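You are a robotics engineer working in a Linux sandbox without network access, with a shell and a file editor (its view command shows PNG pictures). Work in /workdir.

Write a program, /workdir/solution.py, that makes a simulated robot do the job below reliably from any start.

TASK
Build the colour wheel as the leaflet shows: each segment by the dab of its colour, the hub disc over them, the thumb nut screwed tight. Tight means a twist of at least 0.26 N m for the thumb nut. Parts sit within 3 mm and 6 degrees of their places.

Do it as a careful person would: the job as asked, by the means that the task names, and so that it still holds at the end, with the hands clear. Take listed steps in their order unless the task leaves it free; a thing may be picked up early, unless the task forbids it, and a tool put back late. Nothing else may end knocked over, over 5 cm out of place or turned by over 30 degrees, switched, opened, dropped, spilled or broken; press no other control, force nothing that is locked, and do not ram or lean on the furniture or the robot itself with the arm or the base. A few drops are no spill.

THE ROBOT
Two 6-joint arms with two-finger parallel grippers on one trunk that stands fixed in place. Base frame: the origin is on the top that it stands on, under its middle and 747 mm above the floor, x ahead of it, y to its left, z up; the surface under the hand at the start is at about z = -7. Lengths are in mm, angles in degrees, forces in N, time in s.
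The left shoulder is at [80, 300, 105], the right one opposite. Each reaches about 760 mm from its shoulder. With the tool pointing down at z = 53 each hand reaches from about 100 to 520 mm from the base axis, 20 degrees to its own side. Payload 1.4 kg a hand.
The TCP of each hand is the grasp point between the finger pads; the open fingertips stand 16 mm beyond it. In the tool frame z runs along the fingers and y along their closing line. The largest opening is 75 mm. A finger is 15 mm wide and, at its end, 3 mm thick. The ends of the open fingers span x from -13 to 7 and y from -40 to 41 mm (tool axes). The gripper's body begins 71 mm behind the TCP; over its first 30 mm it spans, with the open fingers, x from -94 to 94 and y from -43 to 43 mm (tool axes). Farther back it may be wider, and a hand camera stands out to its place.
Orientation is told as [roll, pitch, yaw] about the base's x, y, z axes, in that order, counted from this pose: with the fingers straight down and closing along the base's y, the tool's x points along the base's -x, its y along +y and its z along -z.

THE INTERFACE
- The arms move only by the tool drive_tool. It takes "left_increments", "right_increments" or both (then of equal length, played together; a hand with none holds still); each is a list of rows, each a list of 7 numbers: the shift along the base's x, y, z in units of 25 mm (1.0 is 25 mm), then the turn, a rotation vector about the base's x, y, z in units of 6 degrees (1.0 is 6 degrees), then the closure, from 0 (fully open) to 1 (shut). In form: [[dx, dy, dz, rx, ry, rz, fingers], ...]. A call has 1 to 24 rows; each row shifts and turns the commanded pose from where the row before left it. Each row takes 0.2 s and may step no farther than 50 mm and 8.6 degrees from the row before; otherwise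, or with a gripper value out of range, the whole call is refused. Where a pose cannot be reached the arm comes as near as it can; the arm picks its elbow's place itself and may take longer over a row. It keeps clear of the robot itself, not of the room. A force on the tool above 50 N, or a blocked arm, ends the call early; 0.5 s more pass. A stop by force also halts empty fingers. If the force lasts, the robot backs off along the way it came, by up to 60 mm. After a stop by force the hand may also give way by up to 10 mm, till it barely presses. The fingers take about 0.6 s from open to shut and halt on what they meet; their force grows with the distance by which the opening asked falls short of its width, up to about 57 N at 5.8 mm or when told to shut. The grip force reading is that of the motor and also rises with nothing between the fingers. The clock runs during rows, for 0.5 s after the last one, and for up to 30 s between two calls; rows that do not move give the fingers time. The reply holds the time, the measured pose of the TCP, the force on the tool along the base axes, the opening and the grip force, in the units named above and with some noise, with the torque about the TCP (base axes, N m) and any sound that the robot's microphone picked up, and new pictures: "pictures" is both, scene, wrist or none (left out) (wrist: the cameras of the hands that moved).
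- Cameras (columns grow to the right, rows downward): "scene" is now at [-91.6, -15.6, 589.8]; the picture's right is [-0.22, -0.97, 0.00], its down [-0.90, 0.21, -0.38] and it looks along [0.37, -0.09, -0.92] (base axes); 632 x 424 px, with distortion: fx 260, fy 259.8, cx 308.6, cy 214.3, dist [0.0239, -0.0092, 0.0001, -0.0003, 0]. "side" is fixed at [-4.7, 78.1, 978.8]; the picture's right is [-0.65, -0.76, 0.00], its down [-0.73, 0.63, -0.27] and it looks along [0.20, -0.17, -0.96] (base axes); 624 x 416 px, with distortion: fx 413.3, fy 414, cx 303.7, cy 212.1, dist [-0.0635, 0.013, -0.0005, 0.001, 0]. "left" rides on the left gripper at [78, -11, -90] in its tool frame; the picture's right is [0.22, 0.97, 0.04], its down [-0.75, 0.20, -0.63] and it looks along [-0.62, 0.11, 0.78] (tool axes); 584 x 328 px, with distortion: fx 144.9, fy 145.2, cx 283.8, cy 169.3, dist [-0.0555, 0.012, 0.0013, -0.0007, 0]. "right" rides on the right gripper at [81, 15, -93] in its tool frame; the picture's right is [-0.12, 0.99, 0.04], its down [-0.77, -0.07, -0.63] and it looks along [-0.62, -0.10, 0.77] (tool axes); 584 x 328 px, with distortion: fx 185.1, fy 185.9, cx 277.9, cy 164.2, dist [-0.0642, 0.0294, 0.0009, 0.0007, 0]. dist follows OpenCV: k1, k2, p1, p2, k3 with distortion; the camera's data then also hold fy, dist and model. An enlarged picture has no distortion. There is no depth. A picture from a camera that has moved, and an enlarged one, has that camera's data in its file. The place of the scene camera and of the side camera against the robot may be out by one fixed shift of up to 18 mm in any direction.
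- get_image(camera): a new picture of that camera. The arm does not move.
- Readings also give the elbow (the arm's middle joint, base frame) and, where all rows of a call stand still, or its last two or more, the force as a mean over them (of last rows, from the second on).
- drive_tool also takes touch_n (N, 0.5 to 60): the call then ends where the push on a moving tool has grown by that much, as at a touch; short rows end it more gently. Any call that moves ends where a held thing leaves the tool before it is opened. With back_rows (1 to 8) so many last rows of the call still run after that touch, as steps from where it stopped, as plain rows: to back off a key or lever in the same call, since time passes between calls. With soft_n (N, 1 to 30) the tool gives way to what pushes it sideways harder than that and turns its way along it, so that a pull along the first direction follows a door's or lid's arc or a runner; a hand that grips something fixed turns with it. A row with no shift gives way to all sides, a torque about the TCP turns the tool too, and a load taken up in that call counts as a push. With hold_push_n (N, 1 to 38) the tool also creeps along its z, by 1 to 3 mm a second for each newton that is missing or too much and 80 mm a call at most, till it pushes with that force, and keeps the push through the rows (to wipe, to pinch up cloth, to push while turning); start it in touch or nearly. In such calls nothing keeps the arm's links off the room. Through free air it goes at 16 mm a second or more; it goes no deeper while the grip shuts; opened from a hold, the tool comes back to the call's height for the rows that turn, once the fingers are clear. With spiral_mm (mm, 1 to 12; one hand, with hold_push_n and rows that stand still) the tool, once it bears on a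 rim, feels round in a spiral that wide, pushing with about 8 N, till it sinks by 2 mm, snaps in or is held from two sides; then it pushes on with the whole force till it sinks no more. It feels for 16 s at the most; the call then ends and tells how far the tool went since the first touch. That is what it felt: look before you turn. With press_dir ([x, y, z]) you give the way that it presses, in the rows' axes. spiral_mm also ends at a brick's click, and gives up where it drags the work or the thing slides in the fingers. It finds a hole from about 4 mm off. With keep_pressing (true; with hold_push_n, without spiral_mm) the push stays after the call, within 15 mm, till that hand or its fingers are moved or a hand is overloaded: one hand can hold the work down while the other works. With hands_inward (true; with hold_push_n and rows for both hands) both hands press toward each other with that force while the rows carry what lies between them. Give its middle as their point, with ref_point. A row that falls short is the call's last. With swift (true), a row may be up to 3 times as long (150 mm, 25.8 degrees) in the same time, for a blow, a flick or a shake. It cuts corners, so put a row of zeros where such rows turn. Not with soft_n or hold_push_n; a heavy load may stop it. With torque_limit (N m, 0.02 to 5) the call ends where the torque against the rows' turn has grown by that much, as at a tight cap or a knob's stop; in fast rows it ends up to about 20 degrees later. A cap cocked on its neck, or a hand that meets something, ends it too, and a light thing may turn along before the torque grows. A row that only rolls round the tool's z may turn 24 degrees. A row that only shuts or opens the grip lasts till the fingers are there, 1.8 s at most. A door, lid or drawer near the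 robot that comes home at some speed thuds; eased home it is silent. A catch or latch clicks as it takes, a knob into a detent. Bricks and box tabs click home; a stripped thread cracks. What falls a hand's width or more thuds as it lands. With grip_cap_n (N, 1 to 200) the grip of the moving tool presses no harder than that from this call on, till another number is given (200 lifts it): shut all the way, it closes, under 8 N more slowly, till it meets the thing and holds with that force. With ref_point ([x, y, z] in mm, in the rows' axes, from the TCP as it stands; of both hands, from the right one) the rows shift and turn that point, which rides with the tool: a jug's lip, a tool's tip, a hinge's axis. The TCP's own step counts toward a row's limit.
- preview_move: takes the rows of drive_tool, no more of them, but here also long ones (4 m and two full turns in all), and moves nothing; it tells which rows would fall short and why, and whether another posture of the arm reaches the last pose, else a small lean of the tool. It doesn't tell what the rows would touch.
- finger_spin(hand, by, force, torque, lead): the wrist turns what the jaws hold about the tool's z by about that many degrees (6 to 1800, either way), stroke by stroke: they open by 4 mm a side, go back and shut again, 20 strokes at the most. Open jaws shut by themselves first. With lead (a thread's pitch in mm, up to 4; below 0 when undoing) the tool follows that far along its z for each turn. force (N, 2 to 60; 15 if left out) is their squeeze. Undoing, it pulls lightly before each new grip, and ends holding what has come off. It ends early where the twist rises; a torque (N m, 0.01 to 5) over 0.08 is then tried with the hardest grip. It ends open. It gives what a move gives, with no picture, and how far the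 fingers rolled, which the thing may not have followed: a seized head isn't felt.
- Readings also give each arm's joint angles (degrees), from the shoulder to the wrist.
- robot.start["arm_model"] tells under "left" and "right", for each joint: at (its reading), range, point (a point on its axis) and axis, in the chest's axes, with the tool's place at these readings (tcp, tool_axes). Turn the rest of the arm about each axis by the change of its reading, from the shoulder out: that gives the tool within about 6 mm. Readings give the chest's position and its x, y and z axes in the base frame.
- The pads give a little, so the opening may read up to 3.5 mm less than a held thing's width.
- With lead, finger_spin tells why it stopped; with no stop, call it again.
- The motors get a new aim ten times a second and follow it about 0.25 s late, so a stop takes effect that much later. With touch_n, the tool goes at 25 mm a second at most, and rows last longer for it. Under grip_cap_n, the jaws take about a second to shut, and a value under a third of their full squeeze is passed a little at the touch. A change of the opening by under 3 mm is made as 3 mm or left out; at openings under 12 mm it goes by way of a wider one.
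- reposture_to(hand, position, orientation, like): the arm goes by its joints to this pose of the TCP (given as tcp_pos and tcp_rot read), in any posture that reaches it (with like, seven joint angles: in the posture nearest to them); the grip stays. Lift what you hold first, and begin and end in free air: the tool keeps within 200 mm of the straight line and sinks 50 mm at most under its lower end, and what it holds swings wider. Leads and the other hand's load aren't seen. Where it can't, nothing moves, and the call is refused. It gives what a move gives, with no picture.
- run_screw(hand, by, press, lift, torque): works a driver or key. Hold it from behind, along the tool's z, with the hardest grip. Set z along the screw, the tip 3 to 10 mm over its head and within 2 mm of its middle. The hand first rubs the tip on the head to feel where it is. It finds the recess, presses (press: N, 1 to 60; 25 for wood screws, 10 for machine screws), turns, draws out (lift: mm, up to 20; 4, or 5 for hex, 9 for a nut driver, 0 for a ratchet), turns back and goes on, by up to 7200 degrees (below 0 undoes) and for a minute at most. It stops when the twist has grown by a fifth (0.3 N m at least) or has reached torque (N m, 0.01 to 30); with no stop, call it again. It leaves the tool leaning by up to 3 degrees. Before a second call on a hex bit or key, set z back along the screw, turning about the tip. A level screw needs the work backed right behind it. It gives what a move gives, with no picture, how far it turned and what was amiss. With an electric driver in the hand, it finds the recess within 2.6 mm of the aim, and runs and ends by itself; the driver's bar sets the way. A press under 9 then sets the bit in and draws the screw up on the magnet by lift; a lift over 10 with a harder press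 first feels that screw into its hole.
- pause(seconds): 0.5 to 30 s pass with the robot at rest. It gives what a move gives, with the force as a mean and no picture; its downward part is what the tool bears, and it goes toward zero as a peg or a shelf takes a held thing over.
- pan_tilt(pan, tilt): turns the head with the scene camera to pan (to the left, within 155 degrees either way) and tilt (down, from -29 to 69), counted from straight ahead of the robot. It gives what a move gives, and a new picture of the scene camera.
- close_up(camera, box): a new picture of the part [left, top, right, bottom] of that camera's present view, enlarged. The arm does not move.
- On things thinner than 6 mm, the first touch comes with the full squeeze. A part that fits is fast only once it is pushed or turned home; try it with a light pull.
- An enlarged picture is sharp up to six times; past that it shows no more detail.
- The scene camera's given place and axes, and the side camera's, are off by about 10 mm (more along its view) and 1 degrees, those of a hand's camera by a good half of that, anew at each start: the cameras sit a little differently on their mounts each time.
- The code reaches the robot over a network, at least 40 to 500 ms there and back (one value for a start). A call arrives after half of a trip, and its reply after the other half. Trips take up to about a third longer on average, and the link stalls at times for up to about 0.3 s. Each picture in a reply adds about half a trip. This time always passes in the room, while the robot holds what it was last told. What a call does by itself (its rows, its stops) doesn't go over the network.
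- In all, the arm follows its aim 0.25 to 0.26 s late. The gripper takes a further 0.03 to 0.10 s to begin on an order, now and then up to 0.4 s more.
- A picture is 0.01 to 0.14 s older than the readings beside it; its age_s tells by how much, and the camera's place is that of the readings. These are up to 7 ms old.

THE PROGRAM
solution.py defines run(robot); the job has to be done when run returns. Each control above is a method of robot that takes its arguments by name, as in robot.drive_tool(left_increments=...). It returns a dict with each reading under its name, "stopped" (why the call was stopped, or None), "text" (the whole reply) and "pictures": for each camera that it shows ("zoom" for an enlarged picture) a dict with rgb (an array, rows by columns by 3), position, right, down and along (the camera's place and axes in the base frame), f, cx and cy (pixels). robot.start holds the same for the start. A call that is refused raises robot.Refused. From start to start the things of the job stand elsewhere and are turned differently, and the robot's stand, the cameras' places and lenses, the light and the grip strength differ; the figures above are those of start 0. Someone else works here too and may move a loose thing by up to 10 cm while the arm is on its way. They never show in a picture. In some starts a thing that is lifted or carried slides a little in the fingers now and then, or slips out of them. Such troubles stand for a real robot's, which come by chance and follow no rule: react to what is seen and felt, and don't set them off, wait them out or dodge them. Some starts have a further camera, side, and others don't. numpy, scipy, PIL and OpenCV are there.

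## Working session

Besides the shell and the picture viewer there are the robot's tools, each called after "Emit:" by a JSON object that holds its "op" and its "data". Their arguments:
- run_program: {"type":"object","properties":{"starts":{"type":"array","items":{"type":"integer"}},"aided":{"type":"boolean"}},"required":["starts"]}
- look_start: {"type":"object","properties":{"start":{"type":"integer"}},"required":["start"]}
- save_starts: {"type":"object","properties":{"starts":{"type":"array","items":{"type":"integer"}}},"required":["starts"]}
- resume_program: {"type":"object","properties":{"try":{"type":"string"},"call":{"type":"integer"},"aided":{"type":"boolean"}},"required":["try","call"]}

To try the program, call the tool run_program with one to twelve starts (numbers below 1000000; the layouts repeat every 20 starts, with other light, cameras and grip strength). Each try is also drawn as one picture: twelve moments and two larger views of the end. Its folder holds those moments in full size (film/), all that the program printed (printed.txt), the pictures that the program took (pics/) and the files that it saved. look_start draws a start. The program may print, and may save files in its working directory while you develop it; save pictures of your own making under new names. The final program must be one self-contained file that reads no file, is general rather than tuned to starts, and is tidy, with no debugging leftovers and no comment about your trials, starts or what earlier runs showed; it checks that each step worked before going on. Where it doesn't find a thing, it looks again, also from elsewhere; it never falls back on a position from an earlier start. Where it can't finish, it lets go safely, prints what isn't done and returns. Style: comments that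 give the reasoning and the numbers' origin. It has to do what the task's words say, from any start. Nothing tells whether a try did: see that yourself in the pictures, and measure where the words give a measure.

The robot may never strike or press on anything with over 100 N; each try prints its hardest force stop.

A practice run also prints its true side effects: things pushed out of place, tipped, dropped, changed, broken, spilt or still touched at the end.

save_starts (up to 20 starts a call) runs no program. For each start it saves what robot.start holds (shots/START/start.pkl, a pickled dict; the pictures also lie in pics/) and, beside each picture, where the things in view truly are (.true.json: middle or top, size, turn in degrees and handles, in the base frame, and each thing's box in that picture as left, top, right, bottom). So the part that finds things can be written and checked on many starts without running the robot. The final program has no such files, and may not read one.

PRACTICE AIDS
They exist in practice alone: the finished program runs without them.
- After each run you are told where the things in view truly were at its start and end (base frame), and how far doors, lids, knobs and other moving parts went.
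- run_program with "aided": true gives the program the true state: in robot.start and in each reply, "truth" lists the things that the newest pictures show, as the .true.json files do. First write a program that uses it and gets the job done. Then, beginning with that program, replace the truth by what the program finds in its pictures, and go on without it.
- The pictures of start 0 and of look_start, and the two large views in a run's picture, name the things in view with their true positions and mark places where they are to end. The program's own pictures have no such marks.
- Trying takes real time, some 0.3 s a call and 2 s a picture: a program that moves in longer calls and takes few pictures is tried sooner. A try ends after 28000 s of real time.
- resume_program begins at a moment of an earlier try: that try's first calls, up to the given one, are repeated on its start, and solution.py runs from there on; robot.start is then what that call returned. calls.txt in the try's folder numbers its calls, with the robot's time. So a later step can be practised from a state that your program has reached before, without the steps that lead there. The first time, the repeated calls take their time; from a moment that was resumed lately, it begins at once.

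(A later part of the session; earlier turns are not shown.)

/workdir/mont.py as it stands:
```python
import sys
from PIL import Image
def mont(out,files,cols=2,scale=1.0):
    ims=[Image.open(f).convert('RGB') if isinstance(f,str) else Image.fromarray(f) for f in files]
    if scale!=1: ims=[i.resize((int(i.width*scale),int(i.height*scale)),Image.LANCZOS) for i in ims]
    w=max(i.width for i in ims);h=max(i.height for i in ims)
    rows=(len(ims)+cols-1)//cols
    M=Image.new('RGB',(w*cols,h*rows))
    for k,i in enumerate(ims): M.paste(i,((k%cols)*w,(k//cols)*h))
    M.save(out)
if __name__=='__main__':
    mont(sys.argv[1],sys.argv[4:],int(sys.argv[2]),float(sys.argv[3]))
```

Emit:
{"op": "run_program", "data": {"starts": [4,10,12,13,16,18,19,1,5,6], "aided": true}}

```text
start 4: the program ran to its end; ended at 113 s after 66 calls; force stops 0; side effects: none; picture: runs/006_start4/film.png
truly, at the start (base frame, mm): red segment middle [275.0, 115.0, 27.0], turned 98.0 degrees; orange segment middle [386.0, 102.0, 27.0], turned -58.0 degrees; yellow segment middle [354.0, -235.0, 27.0], turned -46.0 degrees; green segment middle [279.0, -249.0, 27.0], turned 64.0 degrees; blue segment middle [313.0, 240.0, 27.0], turned -136.0 degrees; purple segment middle [332.0, -326.0, 27.0], turned -119.0 degrees; hub disc middle [440.0, 208.0, 24.0], turned -129.0 degrees; thumb nut middle [447.0, -294.0, 22.0], turned -38.0 degrees; colour wheel frame middle [326.0, -57.0, 38.0], turned -90.0 degrees; colour wheel work board middle [356.0, -57.0, 9.0], turned -90.0 degrees; water cup middle [115.0, -483.0, 43.0], turned -133.0 degrees; colour wheel leaflet middle [635.0, -22.0, 120.0], turned -85.0 degrees
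truly, at the end (base frame, mm): red segment middle [275.0, 115.0, 27.0], turned 98.0 degrees; orange segment middle [386.0, 102.0, 27.0], turned -58.0 degrees; yellow segment middle [354.0, -235.0, 27.0], turned -46.0 degrees; green segment middle [279.0, -249.0, 27.0], turned 64.0 degrees; blue segment middle [313.0, 240.0, 27.0], turned -136.0 degrees; purple segment middle [332.0, -326.0, 27.0], turned -119.0 degrees; hub disc middle [440.0, 208.0, 24.0], turned -129.0 degrees; thumb nut middle [447.0, -294.0, 22.0], turned -38.0 degrees; water cup middle [115.0, -483.0, 43.0], turned -133.0 degrees; folded teal t-shirt middle [182.0, -797.0, 23.0], turned -89.0 degrees; folded teal t-shirt middle [192.0, -792.0, 1.0], turned -91.0 degrees; colour wheel frame middle [326.0, -57.0, 38.0], turned -90.0 degrees; colour wheel work board middle [356.0, -57.0, 9.0], turned -90.0 degrees

start 10: the program ran to its end; ended at 125 s after 66 calls; force stops 0; side effects: none; picture: runs/006_start10/film.png
truly, at the start (base frame, mm): red segment middle [266.0, 239.0, 31.0], turned -141.0 degrees; orange segment middle [340.0, 143.0, 31.0], turned -102.0 degrees; yellow segment middle [339.0, -194.0, 31.0], turned -137.0 degrees; green segment middle [203.0, -200.0, 31.0], turned -103.0 degrees; blue segment middle [244.0, -287.0, 31.0], turned 70.0 degrees; purple segment middle [218.0, 166.0, 31.0], turned 176.0 degrees; hub disc middle [382.0, 232.0, 28.0], turned -49.0 degrees; thumb nut middle [354.0, -291.0, 26.0], turned 127.0 degrees; white paint pot middle [597.0, -315.0, 62.0], turned 67.0 degrees; colour wheel work board middle [294.0, -18.0, 13.0], turned -92.0 degrees; colour wheel frame middle [265.0, -17.0, 41.0], turned -92.0 degrees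; colour wheel leaflet middle [582.0, 27.0, 120.0], turned -88.0 degrees; teal t-shirt middle [526.0, -696.0, 33.0], its own corners (two of the hem, then the upper outer ends) [[447.0, -698.0, 3.0], [520.0, -692.0, 3.0], [572.0, -796.0, 2.0], [474.0, -618.0, 2.0]], the middle of its top edge [609.0, -722.0, 6.0], 20% lying open; wash basket middle [523.0, -706.0, 38.0], turned -92.0 degrees
truly, at the end (base frame, mm): red segment middle [266.0, 239.0, 31.0], turned -141.0 degrees; orange segment middle [340.0, 143.0, 31.0], turned -102.0 degrees; yellow segment middle [339.0, -194.0, 31.0], turned -137.0 degrees; green segment middle [203.0, -200.0, 31.0], turned -103.0 degrees; blue segment middle [244.0, -287.0, 31.0], turned 70.0 degrees; purple segment middle [274.0, 139.0, 31.0], turned 176.0 degrees; hub disc middle [382.0, 232.0, 28.0], turned -49.0 degrees; thumb nut middle [354.0, -291.0, 26.0], turned 127.0 degrees; folded teal t-shirt middle [96.0, -752.0, 28.0], turned -90.0 degrees; folded teal t-shirt middle [106.0, -749.0, 7.0], turned -93.0 degrees; white paint pot middle [597.0, -315.0, 62.0], turned 67.0 degrees; teal t-shirt middle [526.0, -696.0, 33.0], its own corners (two of the hem, then the upper outer ends) [[447.0, -698.0, 3.0], [520.0, -692.0, 3.0], [572.0, -796.0, 2.0], [474.0, -618.0, 2.0]], the middle of its top edge [609.0, -722.0, 6.0], 20% lying open; wash basket middle [523.0, -706.0, 38.0], turned -92.0 degrees

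start 12: the program ran to its end; ended at 117 s after 66 calls; force stops 0; side effects: none; picture: runs/006_start12/film.png
truly, at the start (base frame, mm): red segment middle [328.0, 253.0, 30.0], turned 94.0 degrees; orange segment middle [380.0, 147.0, 30.0], turned -78.0 degrees; yellow segment middle [231.0, -152.0, 30.0], turned -150.0 degrees; green segment middle [263.0, -258.0, 30.0], turned -138.0 degrees; blue segment middle [357.0, -170.0, 30.0], turned 31.0 degrees; purple segment middle [279.0, 166.0, 30.0], turned -5.0 degrees; hub disc middle [430.0, 237.0, 27.0], turned 129.0 degrees; thumb nut middle [365.0, -269.0, 26.0], turned 130.0 degrees; water cup middle [409.0, -467.0, 47.0], turned -146.0 degrees; colour wheel leaflet middle [601.0, -96.0, 122.0], turned -87.0 degrees; colour wheel work board middle [328.0, -8.0, 13.0], turned -95.0 degrees; colour wheel frame middle [300.0, -5.0, 41.0], turned -95.0 degrees; teal t-shirt middle [525.0, -697.0, 33.0], its own corners (two of the hem, then the upper outer ends) [[446.0, -695.0, 2.0], [519.0, -693.0, 2.0], [566.0, -799.0, 2.0], [477.0, -616.0, 2.0]], the middle of its top edge [607.0, -726.0, 6.0], 20% lying open; wash basket middle [522.0, -706.0, 38.0], turned -95.0 degrees
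truly, at the end (base frame, mm): red segment middle [328.0, 253.0, 30.0], turned 94.0 degrees; orange segment middle [380.0, 147.0, 30.0], turned -78.0 degrees; yellow segment middle [231.0, -152.0, 30.0], turned -150.0 degrees; green segment middle [263.0, -258.0, 30.0], turned -138.0 degrees; blue segment middle [357.0, -170.0, 30.0], turned 31.0 degrees; purple segment middle [279.0, 166.0, 30.0], turned -5.0 degrees; hub disc middle [430.0, 237.0, 27.0], turned 129.0 degrees; thumb nut middle [365.0, -269.0, 26.0], turned 130.0 degrees; water cup middle [409.0, -467.0, 47.0], turned -146.0 degrees; folded teal t-shirt middle [93.0, -731.0, 27.0], turned -93.0 degrees; folded teal t-shirt middle [103.0, -727.0, 6.0], turned -96.0 degrees; teal t-shirt middle [525.0, -697.0, 33.0], its own corners (two of the hem, then the upper outer ends) [[446.0, -695.0, 2.0], [519.0, -693.0, 2.0], [566.0, -799.0, 2.0], [477.0, -616.0, 2.0]], the middle of its top edge [607.0, -726.0, 6.0], 20% lying open; wash basket middle [522.0, -706.0, 38.0], turned -95.0 degrees

start 13: the program ran to its end; ended at 126 s after 66 calls; force stops 0; side effects: none; picture: runs/006_start13/film.png
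truly, at the start (base frame, mm): red segment middle [368.0, -100.0, 28.0], turned -140.0 degrees; orange segment middle [404.0, 208.0, 28.0], turned 27.0 degrees; yellow segment middle [244.0, -135.0, 28.0], turned 99.0 degrees; green segment middle [322.0, 313.0, 28.0], turned 55.0 degrees; blue segment middle [273.0, 211.0, 28.0], turned 33.0 degrees; purple segment middle [284.0, -214.0, 28.0], turned 97.0 degrees; hub disc middle [432.0, 302.0, 24.0], turned 111.0 degrees; thumb nut middle [390.0, -208.0, 23.0], turned -142.0 degrees; water cup middle [580.0, -362.0, 44.0], turned -84.0 degrees; colour wheel leaflet middle [623.0, 139.0, 116.0], turned -102.0 degrees; colour wheel frame middle [308.0, 56.0, 38.0], turned -93.0 degrees; colour wheel work board middle [337.0, 54.0, 10.0], turned -93.0 degrees; teal t-shirt middle [551.0, -630.0, 30.0], its own corners (two of the hem, then the upper outer ends) [[472.0, -630.0, 0.0], [544.0, -626.0, 0.0], [595.0, -731.0, -1.0], [501.0, -550.0, -1.0]], the middle of its top edge [634.0, -657.0, 3.0], 20% lying open; wash basket middle [548.0, -639.0, 34.0], turned -93.0 degrees
truly, at the end (base frame, mm): red segment middle [368.0, -100.0, 28.0], turned -140.0 degrees; orange segment middle [404.0, 208.0, 28.0], turned 27.0 degrees; yellow segment middle [244.0, -135.0, 28.0], turned 99.0 degrees; green segment middle [322.0, 313.0, 28.0], turned 55.0 degrees; blue segment middle [273.0, 211.0, 28.0], turned 33.0 degrees; purple segment middle [284.0, -214.0, 28.0], turned 97.0 degrees; hub disc middle [432.0, 302.0, 24.0], turned 111.0 degrees; thumb nut middle [390.0, -208.0, 23.0], turned -142.0 degrees; folded teal t-shirt middle [120.0, -674.0, 24.0], turned -92.0 degrees; folded teal t-shirt middle [130.0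, -671.0, 3.0], turned -95.0 degrees; water cup middle [580.0, -362.0, 44.0], turned -84.0 degrees; teal t-shirt middle [551.0, -630.0, 30.0], its own corners (two of the hem, then the upper outer ends) [[472.0, -630.0, 0.0], [544.0, -626.0, 0.0], [595.0, -731.0, -1.0], [501.0, -550.0, -1.0]], the middle of its top edge [634.0, -657.0, 3.0], 20% lying open; wash basket middle [548.0, -639.0, 34.0], turned -93.0 degrees; colour wheel frame middle [308.0, 56.0, 38.0], turned -93.0 degrees; colour wheel work board middle [337.0, 54.0, 10.0], turned -93.0 degrees

start 16: the program ran to its end; ended at 125 s after 66 calls; force stops 0; side effects: none; picture: runs/006_start16/film.png
truly, at the start (base frame, mm): red segment middle [376.0, 113.0, 32.0], turned 50.0 degrees; orange segment middle [315.0, 256.0, 32.0], turned 118.0 degrees; yellow segment middle [336.0, -213.0, 32.0], turned -103.0 degrees; green segment middle [222.0, -179.0, 32.0], turned 75.0 degrees; blue segment middle [250.0, 173.0, 32.0], turned 85.0 degrees; purple segment middle [265.0, -268.0, 32.0], turned 75.0 degrees; hub disc middle [425.0, 213.0, 29.0], turned -142.0 degrees; thumb nut middle [341.0, -282.0, 28.0], turned -146.0 degrees; round wax brush middle [496.0, 411.0, 78.0], turned -88.0 degrees; colour wheel leaflet middle [609.0, -125.0, 128.0], turned -95.0 degrees; white paint pot middle [612.0, -499.0, 64.0], turned -70.0 degrees; colour wheel work board middle [317.0, -26.0, 15.0], turned -96.0 degrees; colour wheel frame middle [289.0, -23.0, 42.0], turned -96.0 degrees; water cup middle [78.0, -512.0, 49.0], turned -177.0 degrees; teal t-shirt middle [493.0, -721.0, 35.0], its own corners (two of the hem, then the upper outer ends) [[414.0, -717.0, 5.0], [487.0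, -717.0, 5.0], [531.0, -825.0, 4.0], [448.0, -638.0, 4.0]], the middle of its top edge [574.0, -753.0, 8.0], 20% lying open
truly, at the end (base frame, mm): red segment middle [376.0, 113.0, 32.0], turned 50.0 degrees; orange segment middle [315.0, 256.0, 32.0], turned 118.0 degrees; yellow segment middle [336.0, -213.0, 32.0], turned -103.0 degrees; green segment middle [222.0, -179.0, 32.0], turned 75.0 degrees; blue segment middle [250.0, 173.0, 32.0], turned 85.0 degrees; purple segment middle [265.0, -268.0, 32.0], turned 75.0 degrees; hub disc middle [425.0, 213.0, 29.0], turned -142.0 degrees; thumb nut middle [341.0, -282.0, 28.0], turned -146.0 degrees; water cup middle [78.0, -512.0, 49.0], turned -177.0 degrees; round wax brush middle [496.0, 411.0, 78.0], turned -88.0 degrees; folded teal t-shirt middle [60.0, -742.0, 29.0], turned -95.0 degrees; folded teal t-shirt middle [71.0, -739.0, 8.0], turned -98.0 degrees; white paint pot middle [612.0, -499.0, 64.0], turned -70.0 degrees; teal t-shirt middle [493.0, -721.0, 35.0], its own corners (two of the hem, then the upper outer ends) [[414.0, -717.0, 5.0], [487.0, -717.0, 5.0], [531.0, -825.0, 4.0], [448.0, -638.0, 4.0]], the middle of its top edge [574.0, -753.0, 8.0], 20% lying open; wash basket middle [489.0, -730.0, 41.0], turned -96.0 degrees

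start 18: the program ran to its end; ended at 128 s after 66 calls; force stops 0; side effects: none; picture: runs/006_start18/film.png
truly, at the start (base frame, mm): red segment middle [285.0, -189.0, 31.0], turned -137.0 degrees; orange segment middle [257.0, 253.0, 31.0], turned -63.0 degrees; yellow segment middle [373.0, -97.0, 31.0], turned -170.0 degrees; green segment middle [230.0, -105.0, 31.0], turned -141.0 degrees; blue segment middle [372.0, 225.0, 31.0], turned 3.0 degrees; purple segment middle [304.0, 358.0, 31.0], turned 125.0 degrees; hub disc middle [417.0, 334.0, 28.0], turned 154.0 degrees; thumb nut middle [420.0, -159.0, 27.0], turned -79.0 degrees; colour wheel work board middle [330.0, 81.0, 14.0], turned -91.0 degrees; colour wheel frame middle [301.0, 82.0, 42.0], turned -91.0 degrees; round wax brush middle [230.0, 508.0, 76.0], turned -163.0 degrees; teal paint pot middle [498.0, 602.0, 63.0], turned 19.0 degrees; teal t-shirt middle [570.0, -594.0, 34.0], its own corners (two of the hem, then the upper outer ends) [[491.0, -597.0, 3.0], [563.0, -590.0, 3.0], [617.0, -694.0, 3.0], [517.0, -516.0, 3.0]], the middle of its top edge [654.0, -619.0, 7.0], 20% lying open; colour wheel leaflet middle [615.0, 11.0, 120.0], turned -91.0 degrees; wash basket middle [567.0, -604.0, 39.0], turned -91.0 degrees; folded teal t-shirt middle [151.0, -651.0, 7.0], turned -92.0 degrees
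truly, at the end (base frame, mm): red segment middle [285.0, -189.0, 31.0], turned -137.0 degrees; orange segment middle [257.0, 253.0, 31.0], turned -63.0 degrees; yellow segment middle [373.0, -97.0, 31.0], turned -170.0 degrees; green segment middle [230.0, -105.0, 31.0], turned -141.0 degrees; blue segment middle [372.0, 225.0, 31.0], turned 3.0 degrees; purple segment middle [304.0, 358.0, 31.0], turned 125.0 degrees; hub disc middle [417.0, 334.0, 28.0], turned 154.0 degrees; thumb nut middle [420.0, -159.0, 27.0], turned -79.0 degrees; round wax brush middle [230.0, 508.0, 76.0], turned -163.0 degrees; folded teal t-shirt middle [141.0, -655.0, 28.0], turned -90.0 degrees; folded teal t-shirt middle [151.0, -651.0, 7.0], turned -92.0 degrees; teal paint pot middle [498.0, 602.0, 63.0], turned 19.0 degrees; colour wheel frame middle [301.0, 82.0, 42.0], turned -91.0 degrees; teal t-shirt middle [570.0, -594.0, 34.0], its own corners (two of the hem, then the upper outer ends) [[491.0, -597.0, 3.0], [563.0, -590.0, 3.0], [617.0, -694.0, 3.0], [517.0, -516.0, 3.0]], the middle of its top edge [654.0, -619.0, 7.0], 20% lying open; wash basket middle [567.0, -604.0, 39.0], turned -91.0 degrees; colour wheel work board middle [330.0, 81.0, 14.0], turned -91.0 degrees

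start 19: the program ran to its end; ended at 106 s after 66 calls; force stops 0; side effects: none; picture: runs/006_start19/film.png
truly, at the start (base frame, mm): red segment middle [257.0, -233.0, 27.0], turned 105.0 degrees; orange segment middle [342.0, 222.0, 27.0], turned -6.0 degrees; yellow segment middle [270.0, 141.0, 27.0], turned -57.0 degrees; green segment middle [323.0, -316.0, 27.0], turned -106.0 degrees; blue segment middle [406.0, -227.0, 27.0], turned -16.0 degrees; purple segment middle [405.0, 104.0, 27.0], turned -142.0 degrees; hub disc middle [444.0, 204.0, 23.0], turned 2.0 degrees; thumb nut middle [407.0, -316.0, 22.0], turned 42.0 degrees; teal paint pot middle [265.0, -489.0, 59.0], turned -93.0 degrees; colour wheel frame middle [329.0, -44.0, 37.0], turned -91.0 degrees; colour wheel work board middle [358.0, -45.0, 9.0], turned -91.0 degrees; white paint pot middle [648.0, 430.0, 59.0], turned 15.0 degrees; colour wheel leaflet middle [660.0, 66.0, 119.0], turned -94.0 degrees
truly, at the end (base frame, mm): red segment middle [257.0, -233.0, 27.0], turned 105.0 degrees; orange segment middle [342.0, 222.0, 27.0], turned -6.0 degrees; yellow segment middle [270.0, 141.0, 27.0], turned -57.0 degrees; green segment middle [323.0, -316.0, 27.0], turned -106.0 degrees; blue segment middle [406.0, -227.0, 27.0], turned -16.0 degrees; purple segment middle [405.0, 104.0, 27.0], turned -142.0 degrees; hub disc middle [444.0, 204.0, 23.0], turned 2.0 degrees; thumb nut middle [407.0, -316.0, 22.0], turned 42.0 degrees; teal paint pot middle [265.0, -489.0, 59.0], turned -93.0 degrees; folded teal t-shirt middle [164.0, -780.0, 24.0], turned -90.0 degrees; folded teal t-shirt middle [174.0, -776.0, 3.0], turned -93.0 degrees; white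 paint pot middle [648.0, 430.0, 59.0], turned 15.0 degrees; colour wheel frame middle [329.0, -44.0, 37.0], turned -91.0 degrees

start 1: the program ran to its end; ended at 113 s after 67 calls; force stops 0; side effects: none; picture: runs/006_start1/film.png
truly, at the start (base frame, mm): red segment middle [330.0, 199.0, 31.0], turned -140.0 degrees; orange segment middle [358.0, -269.0, 31.0], turned 95.0 degrees; yellow segment middle [257.0, -347.0, 31.0], turned -107.0 degrees; green segment middle [390.0, 95.0, 31.0], turned -130.0 degrees; blue segment middle [250.0, 126.0, 31.0], turned 150.0 degrees; purple segment middle [256.0, -246.0, 31.0], turned -20.0 degrees; hub disc middle [440.0, 173.0, 27.0], turned -154.0 degrees; thumb nut middle [404.0, -350.0, 26.0], turned 177.0 degrees; colour wheel work board middle [338.0, -80.0, 13.0], turned -94.0 degrees; colour wheel frame middle [309.0, -78.0, 41.0], turned -94.0 degrees; round wax brush middle [645.0, -452.0, 75.0], turned -39.0 degrees; colour wheel leaflet middle [619.0, -93.0, 126.0], turned -99.0 degrees
truly, at the end (base frame, mm): red segment middle [330.0, 199.0, 31.0], turned -140.0 degrees; orange segment middle [358.0, -269.0, 31.0], turned 95.0 degrees; yellow segment middle [257.0, -347.0, 31.0], turned -107.0 degrees; green segment middle [390.0, 95.0, 31.0], turned -130.0 degrees; blue segment middle [250.0, 126.0, 31.0], turned 150.0 degrees; purple segment middle [256.0, -246.0, 31.0], turned -20.0 degrees; hub disc middle [440.0, 173.0, 27.0], turned -154.0 degrees; thumb nut middle [404.0, -350.0, 26.0], turned 177.0 degrees; round wax brush middle [645.0, -452.0, 75.0], turned -39.0 degrees; colour wheel frame middle [309.0, -78.0, 41.0], turned -94.0 degrees; colour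 wheel work board middle [338.0, -80.0, 13.0], turned -94.0 degrees; folded teal t-shirt middle [109.0, -805.0, 27.0], turned -93.0 degrees; folded teal t-shirt middle [120.0, -802.0, 5.0], turned -96.0 degrees

start 5: the program ran to its end; ended at 105 s after 66 calls; force stops 0; side effects: none; picture: runs/006_start5/film.png
truly, at the start (base frame, mm): red segment middle [227.0, 201.0, 30.0], turned -107.0 degrees; orange segment middle [359.0, 160.0, 30.0], turned -116.0 degrees; yellow segment middle [259.0, 279.0, 30.0], turned -161.0 degrees; green segment middle [359.0, -133.0, 30.0], turned -133.0 degrees; blue segment middle [313.0, -231.0, 30.0], turned 122.0 degrees; purple segment middle [239.0, -159.0, 30.0], turned -44.0 degrees; hub disc middle [389.0, 258.0, 27.0], turned -87.0 degrees; thumb nut middle [398.0, -205.0, 25.0], turned -137.0 degrees; water cup middle [667.0, 349.0, 48.0], turned 96.0 degrees; colour wheel work board middle [321.0, 9.0, 13.0], turned -87.0 degrees; colour wheel frame middle [293.0, 8.0, 40.0], turned -87.0 degrees; colour wheel leaflet middle [603.0, 31.0, 123.0], turned -97.0 degrees; teal t-shirt middle [603.0, -650.0, 34.0], its own corners (two of the hem, then the upper outer ends) [[525.0, -658.0, 3.0], [596.0, -647.0, 3.0], [657.0, -746.0, 3.0], [545.0, -576.0, 3.0]], the middle of its top edge [688.0, -669.0, 7.0], 20% lying open; wash basket middle [601.0, -660.0, 40.0], turned -87.0 degrees
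truly, at the end (base frame, mm): red segment middle [227.0, 201.0, 30.0], turned -107.0 degrees; orange segment middle [359.0, 160.0, 30.0], turned -116.0 degrees; yellow segment middle [259.0, 279.0, 30.0], turned -161.0 degrees; green segment middle [359.0, -133.0, 30.0], turned -133.0 degrees; blue segment middle [313.0, -231.0, 30.0], turned 122.0 degrees; purple segment middle [239.0, -159.0, 30.0], turned -44.0 degrees; hub disc middle [389.0, 258.0, 27.0], turned -87.0 degrees; thumb nut middle [398.0, -205.0, 25.0], turned -137.0 degrees; folded teal t-shirt middle [179.0, -738.0, 28.0], turned -86.0 degrees; folded teal t-shirt middle [189.0, -733.0, 7.0], turned -89.0 degrees; teal t-shirt middle [603.0, -650.0, 34.0], its own corners (two of the hem, then the upper outer ends) [[525.0, -658.0, 3.0], [596.0, -647.0, 3.0], [657.0, -746.0, 3.0], [545.0, -576.0, 3.0]], the middle of its top edge [688.0, -669.0, 7.0], 20% lying open

start 6: the program ran to its end; ended at 97 s after 66 calls; force stops 0; side effects: none; picture: runs/006_start6/film.png
truly, at the start (base frame, mm): red segment middle [371.0, 103.0, 26.0], turned -180.0 degrees; orange segment middle [201.0, -189.0, 26.0], turned 180.0 degrees; yellow segment middle [299.0, -223.0, 26.0], turned 91.0 degrees; green segment middle [300.0, 221.0, 26.0], turned -95.0 degrees; blue segment middle [235.0, 122.0, 26.0], turned 23.0 degrees; purple segment middle [203.0, -282.0, 26.0], turned -115.0 degrees; hub disc middle [402.0, 196.0, 23.0], turned 146.0 degrees; thumb nut middle [331.0, -301.0, 22.0], turned -133.0 degrees; colour wheel leaflet middle [568.0, -159.0, 120.0], turned -99.0 degrees; round wax brush middle [645.0, 161.0, 72.0], turned -18.0 degrees; colour wheel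 work board middle [293.0, -42.0, 9.0], turned -97.0 degrees; colour wheel frame middle [265.0, -38.0, 36.0], turned -97.0 degrees
truly, at the end (base frame, mm): red segment middle [371.0, 103.0, 26.0], turned -180.0 degrees; orange segment middle [183.0, -213.0, 26.0], turned -178.0 degrees; yellow segment middle [299.0, -223.0, 26.0], turned 91.0 degrees; green segment middle [300.0, 221.0, 26.0], turned -95.0 degrees; blue segment middle [235.0, 122.0, 26.0], turned 23.0 degrees; purple segment middle [203.0, -282.0, 26.0], turned -115.0 degrees; hub disc middle [402.0, 196.0, 23.0], turned 146.0 degrees; thumb nut middle [331.0, -301.0, 22.0], turned -133.0 degrees; teal t-shirt middle [465.0, -738.0, 29.0], its own corners (two of the hem, then the upper outer ends) [[386.0, -733.0, -1.0], [459.0, -733.0, -1.0], [502.0, -841.0, -2.0], [420.0, -655.0, -2.0]], the middle of its top edge [545.0, -770.0, 2.0], 20% lying open; wash basket middle [461.0, -747.0, 33.0], turned -97.0 degrees; folded teal t-shirt middle [32.0, -755.0, 24.0], turned -96.0 degrees; folded teal t-shirt middle [42.0, -753.0, 2.0], turned -98.0 degrees; colour wheel frame middle [265.0, -38.0, 36.0], turned -97.0 degrees; colour wheel leaflet middle [568.0, -159.0, 120.0], turned -99.0 degrees; colour wheel work board middle [293.0, -42.0, 9.0], turned -97.0 degrees
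```

```bash
cd /workdir; cat runs/006_*/printed.txt | head; cat > v3.py <<'E'
import pickle,numpy as np,cv2
from mont import mont
ims=[]
for s in (4,10,16,13,12):
    st,L=pickle.load(open(f'runs/006_start{s}/log.pkl','rb'))
    Z=[l for l in L if l['r']['pictures']]
    if s==4: print([(l['tag'],list(l['r']['pictures'].values())[0]['rgb'].shape[:2]) for l in Z])
    for t,h in (('scene200','scene'),('scene-200','scene'),('frame','left'),('fing','right'),('thumb nut','right'),('yellow segment',None)):
        im=[list(l['r']['pictures'].values())[0]['rgb'] for l in Z if l['tag']==t and h in (None,l['hand'])][0]
        k=300/max(im.shape[:2]);ims.append(cv2.resize(im,None,fx=k,fy=k,interpolation=cv2.INTER_AREA))
mont('/tmp/a.png',ims,6)
E
python3 v3.py
```

```text
[('scene', (424, 632)), ('scene200', (421, 632)), ('scene0', (421, 632)), ('scene-200', (421, 632)), ('frame', (327, 584)), ('frame', (327, 584)), ('frame', (327, 584)), ('frame', (327, 584)), ('frame', (327, 584)), ('frame', (327, 584)), ('fingfull', (328, 584)), ('frame', (327, 584)), ('fing', (327, 584)), ('fing', (327, 584)), ('fing', (327, 584)), ('red segment', (327, 584)), ('orange segment', (327, 584)), ('blue segment', (327, 584)), ('hub disc', (327, 584)), ('frame', (327, 584)), ('frame', (327, 584)), ('frame', (327, 584)), ('frame', (327, 584)), ('frame', (327, 584)), ('frame', (327, 584)), ('fingfull', (328, 584)), ('frame', (327, 584)), ('fing', (327, 584)), ('fing', (327, 584)), ('fing', (327, 584)), ('yellow segment', (327, 584)), ('green segment', (327, 584)), ('purple segment', (327, 584)), ('thumb nut', (327, 584))]
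```

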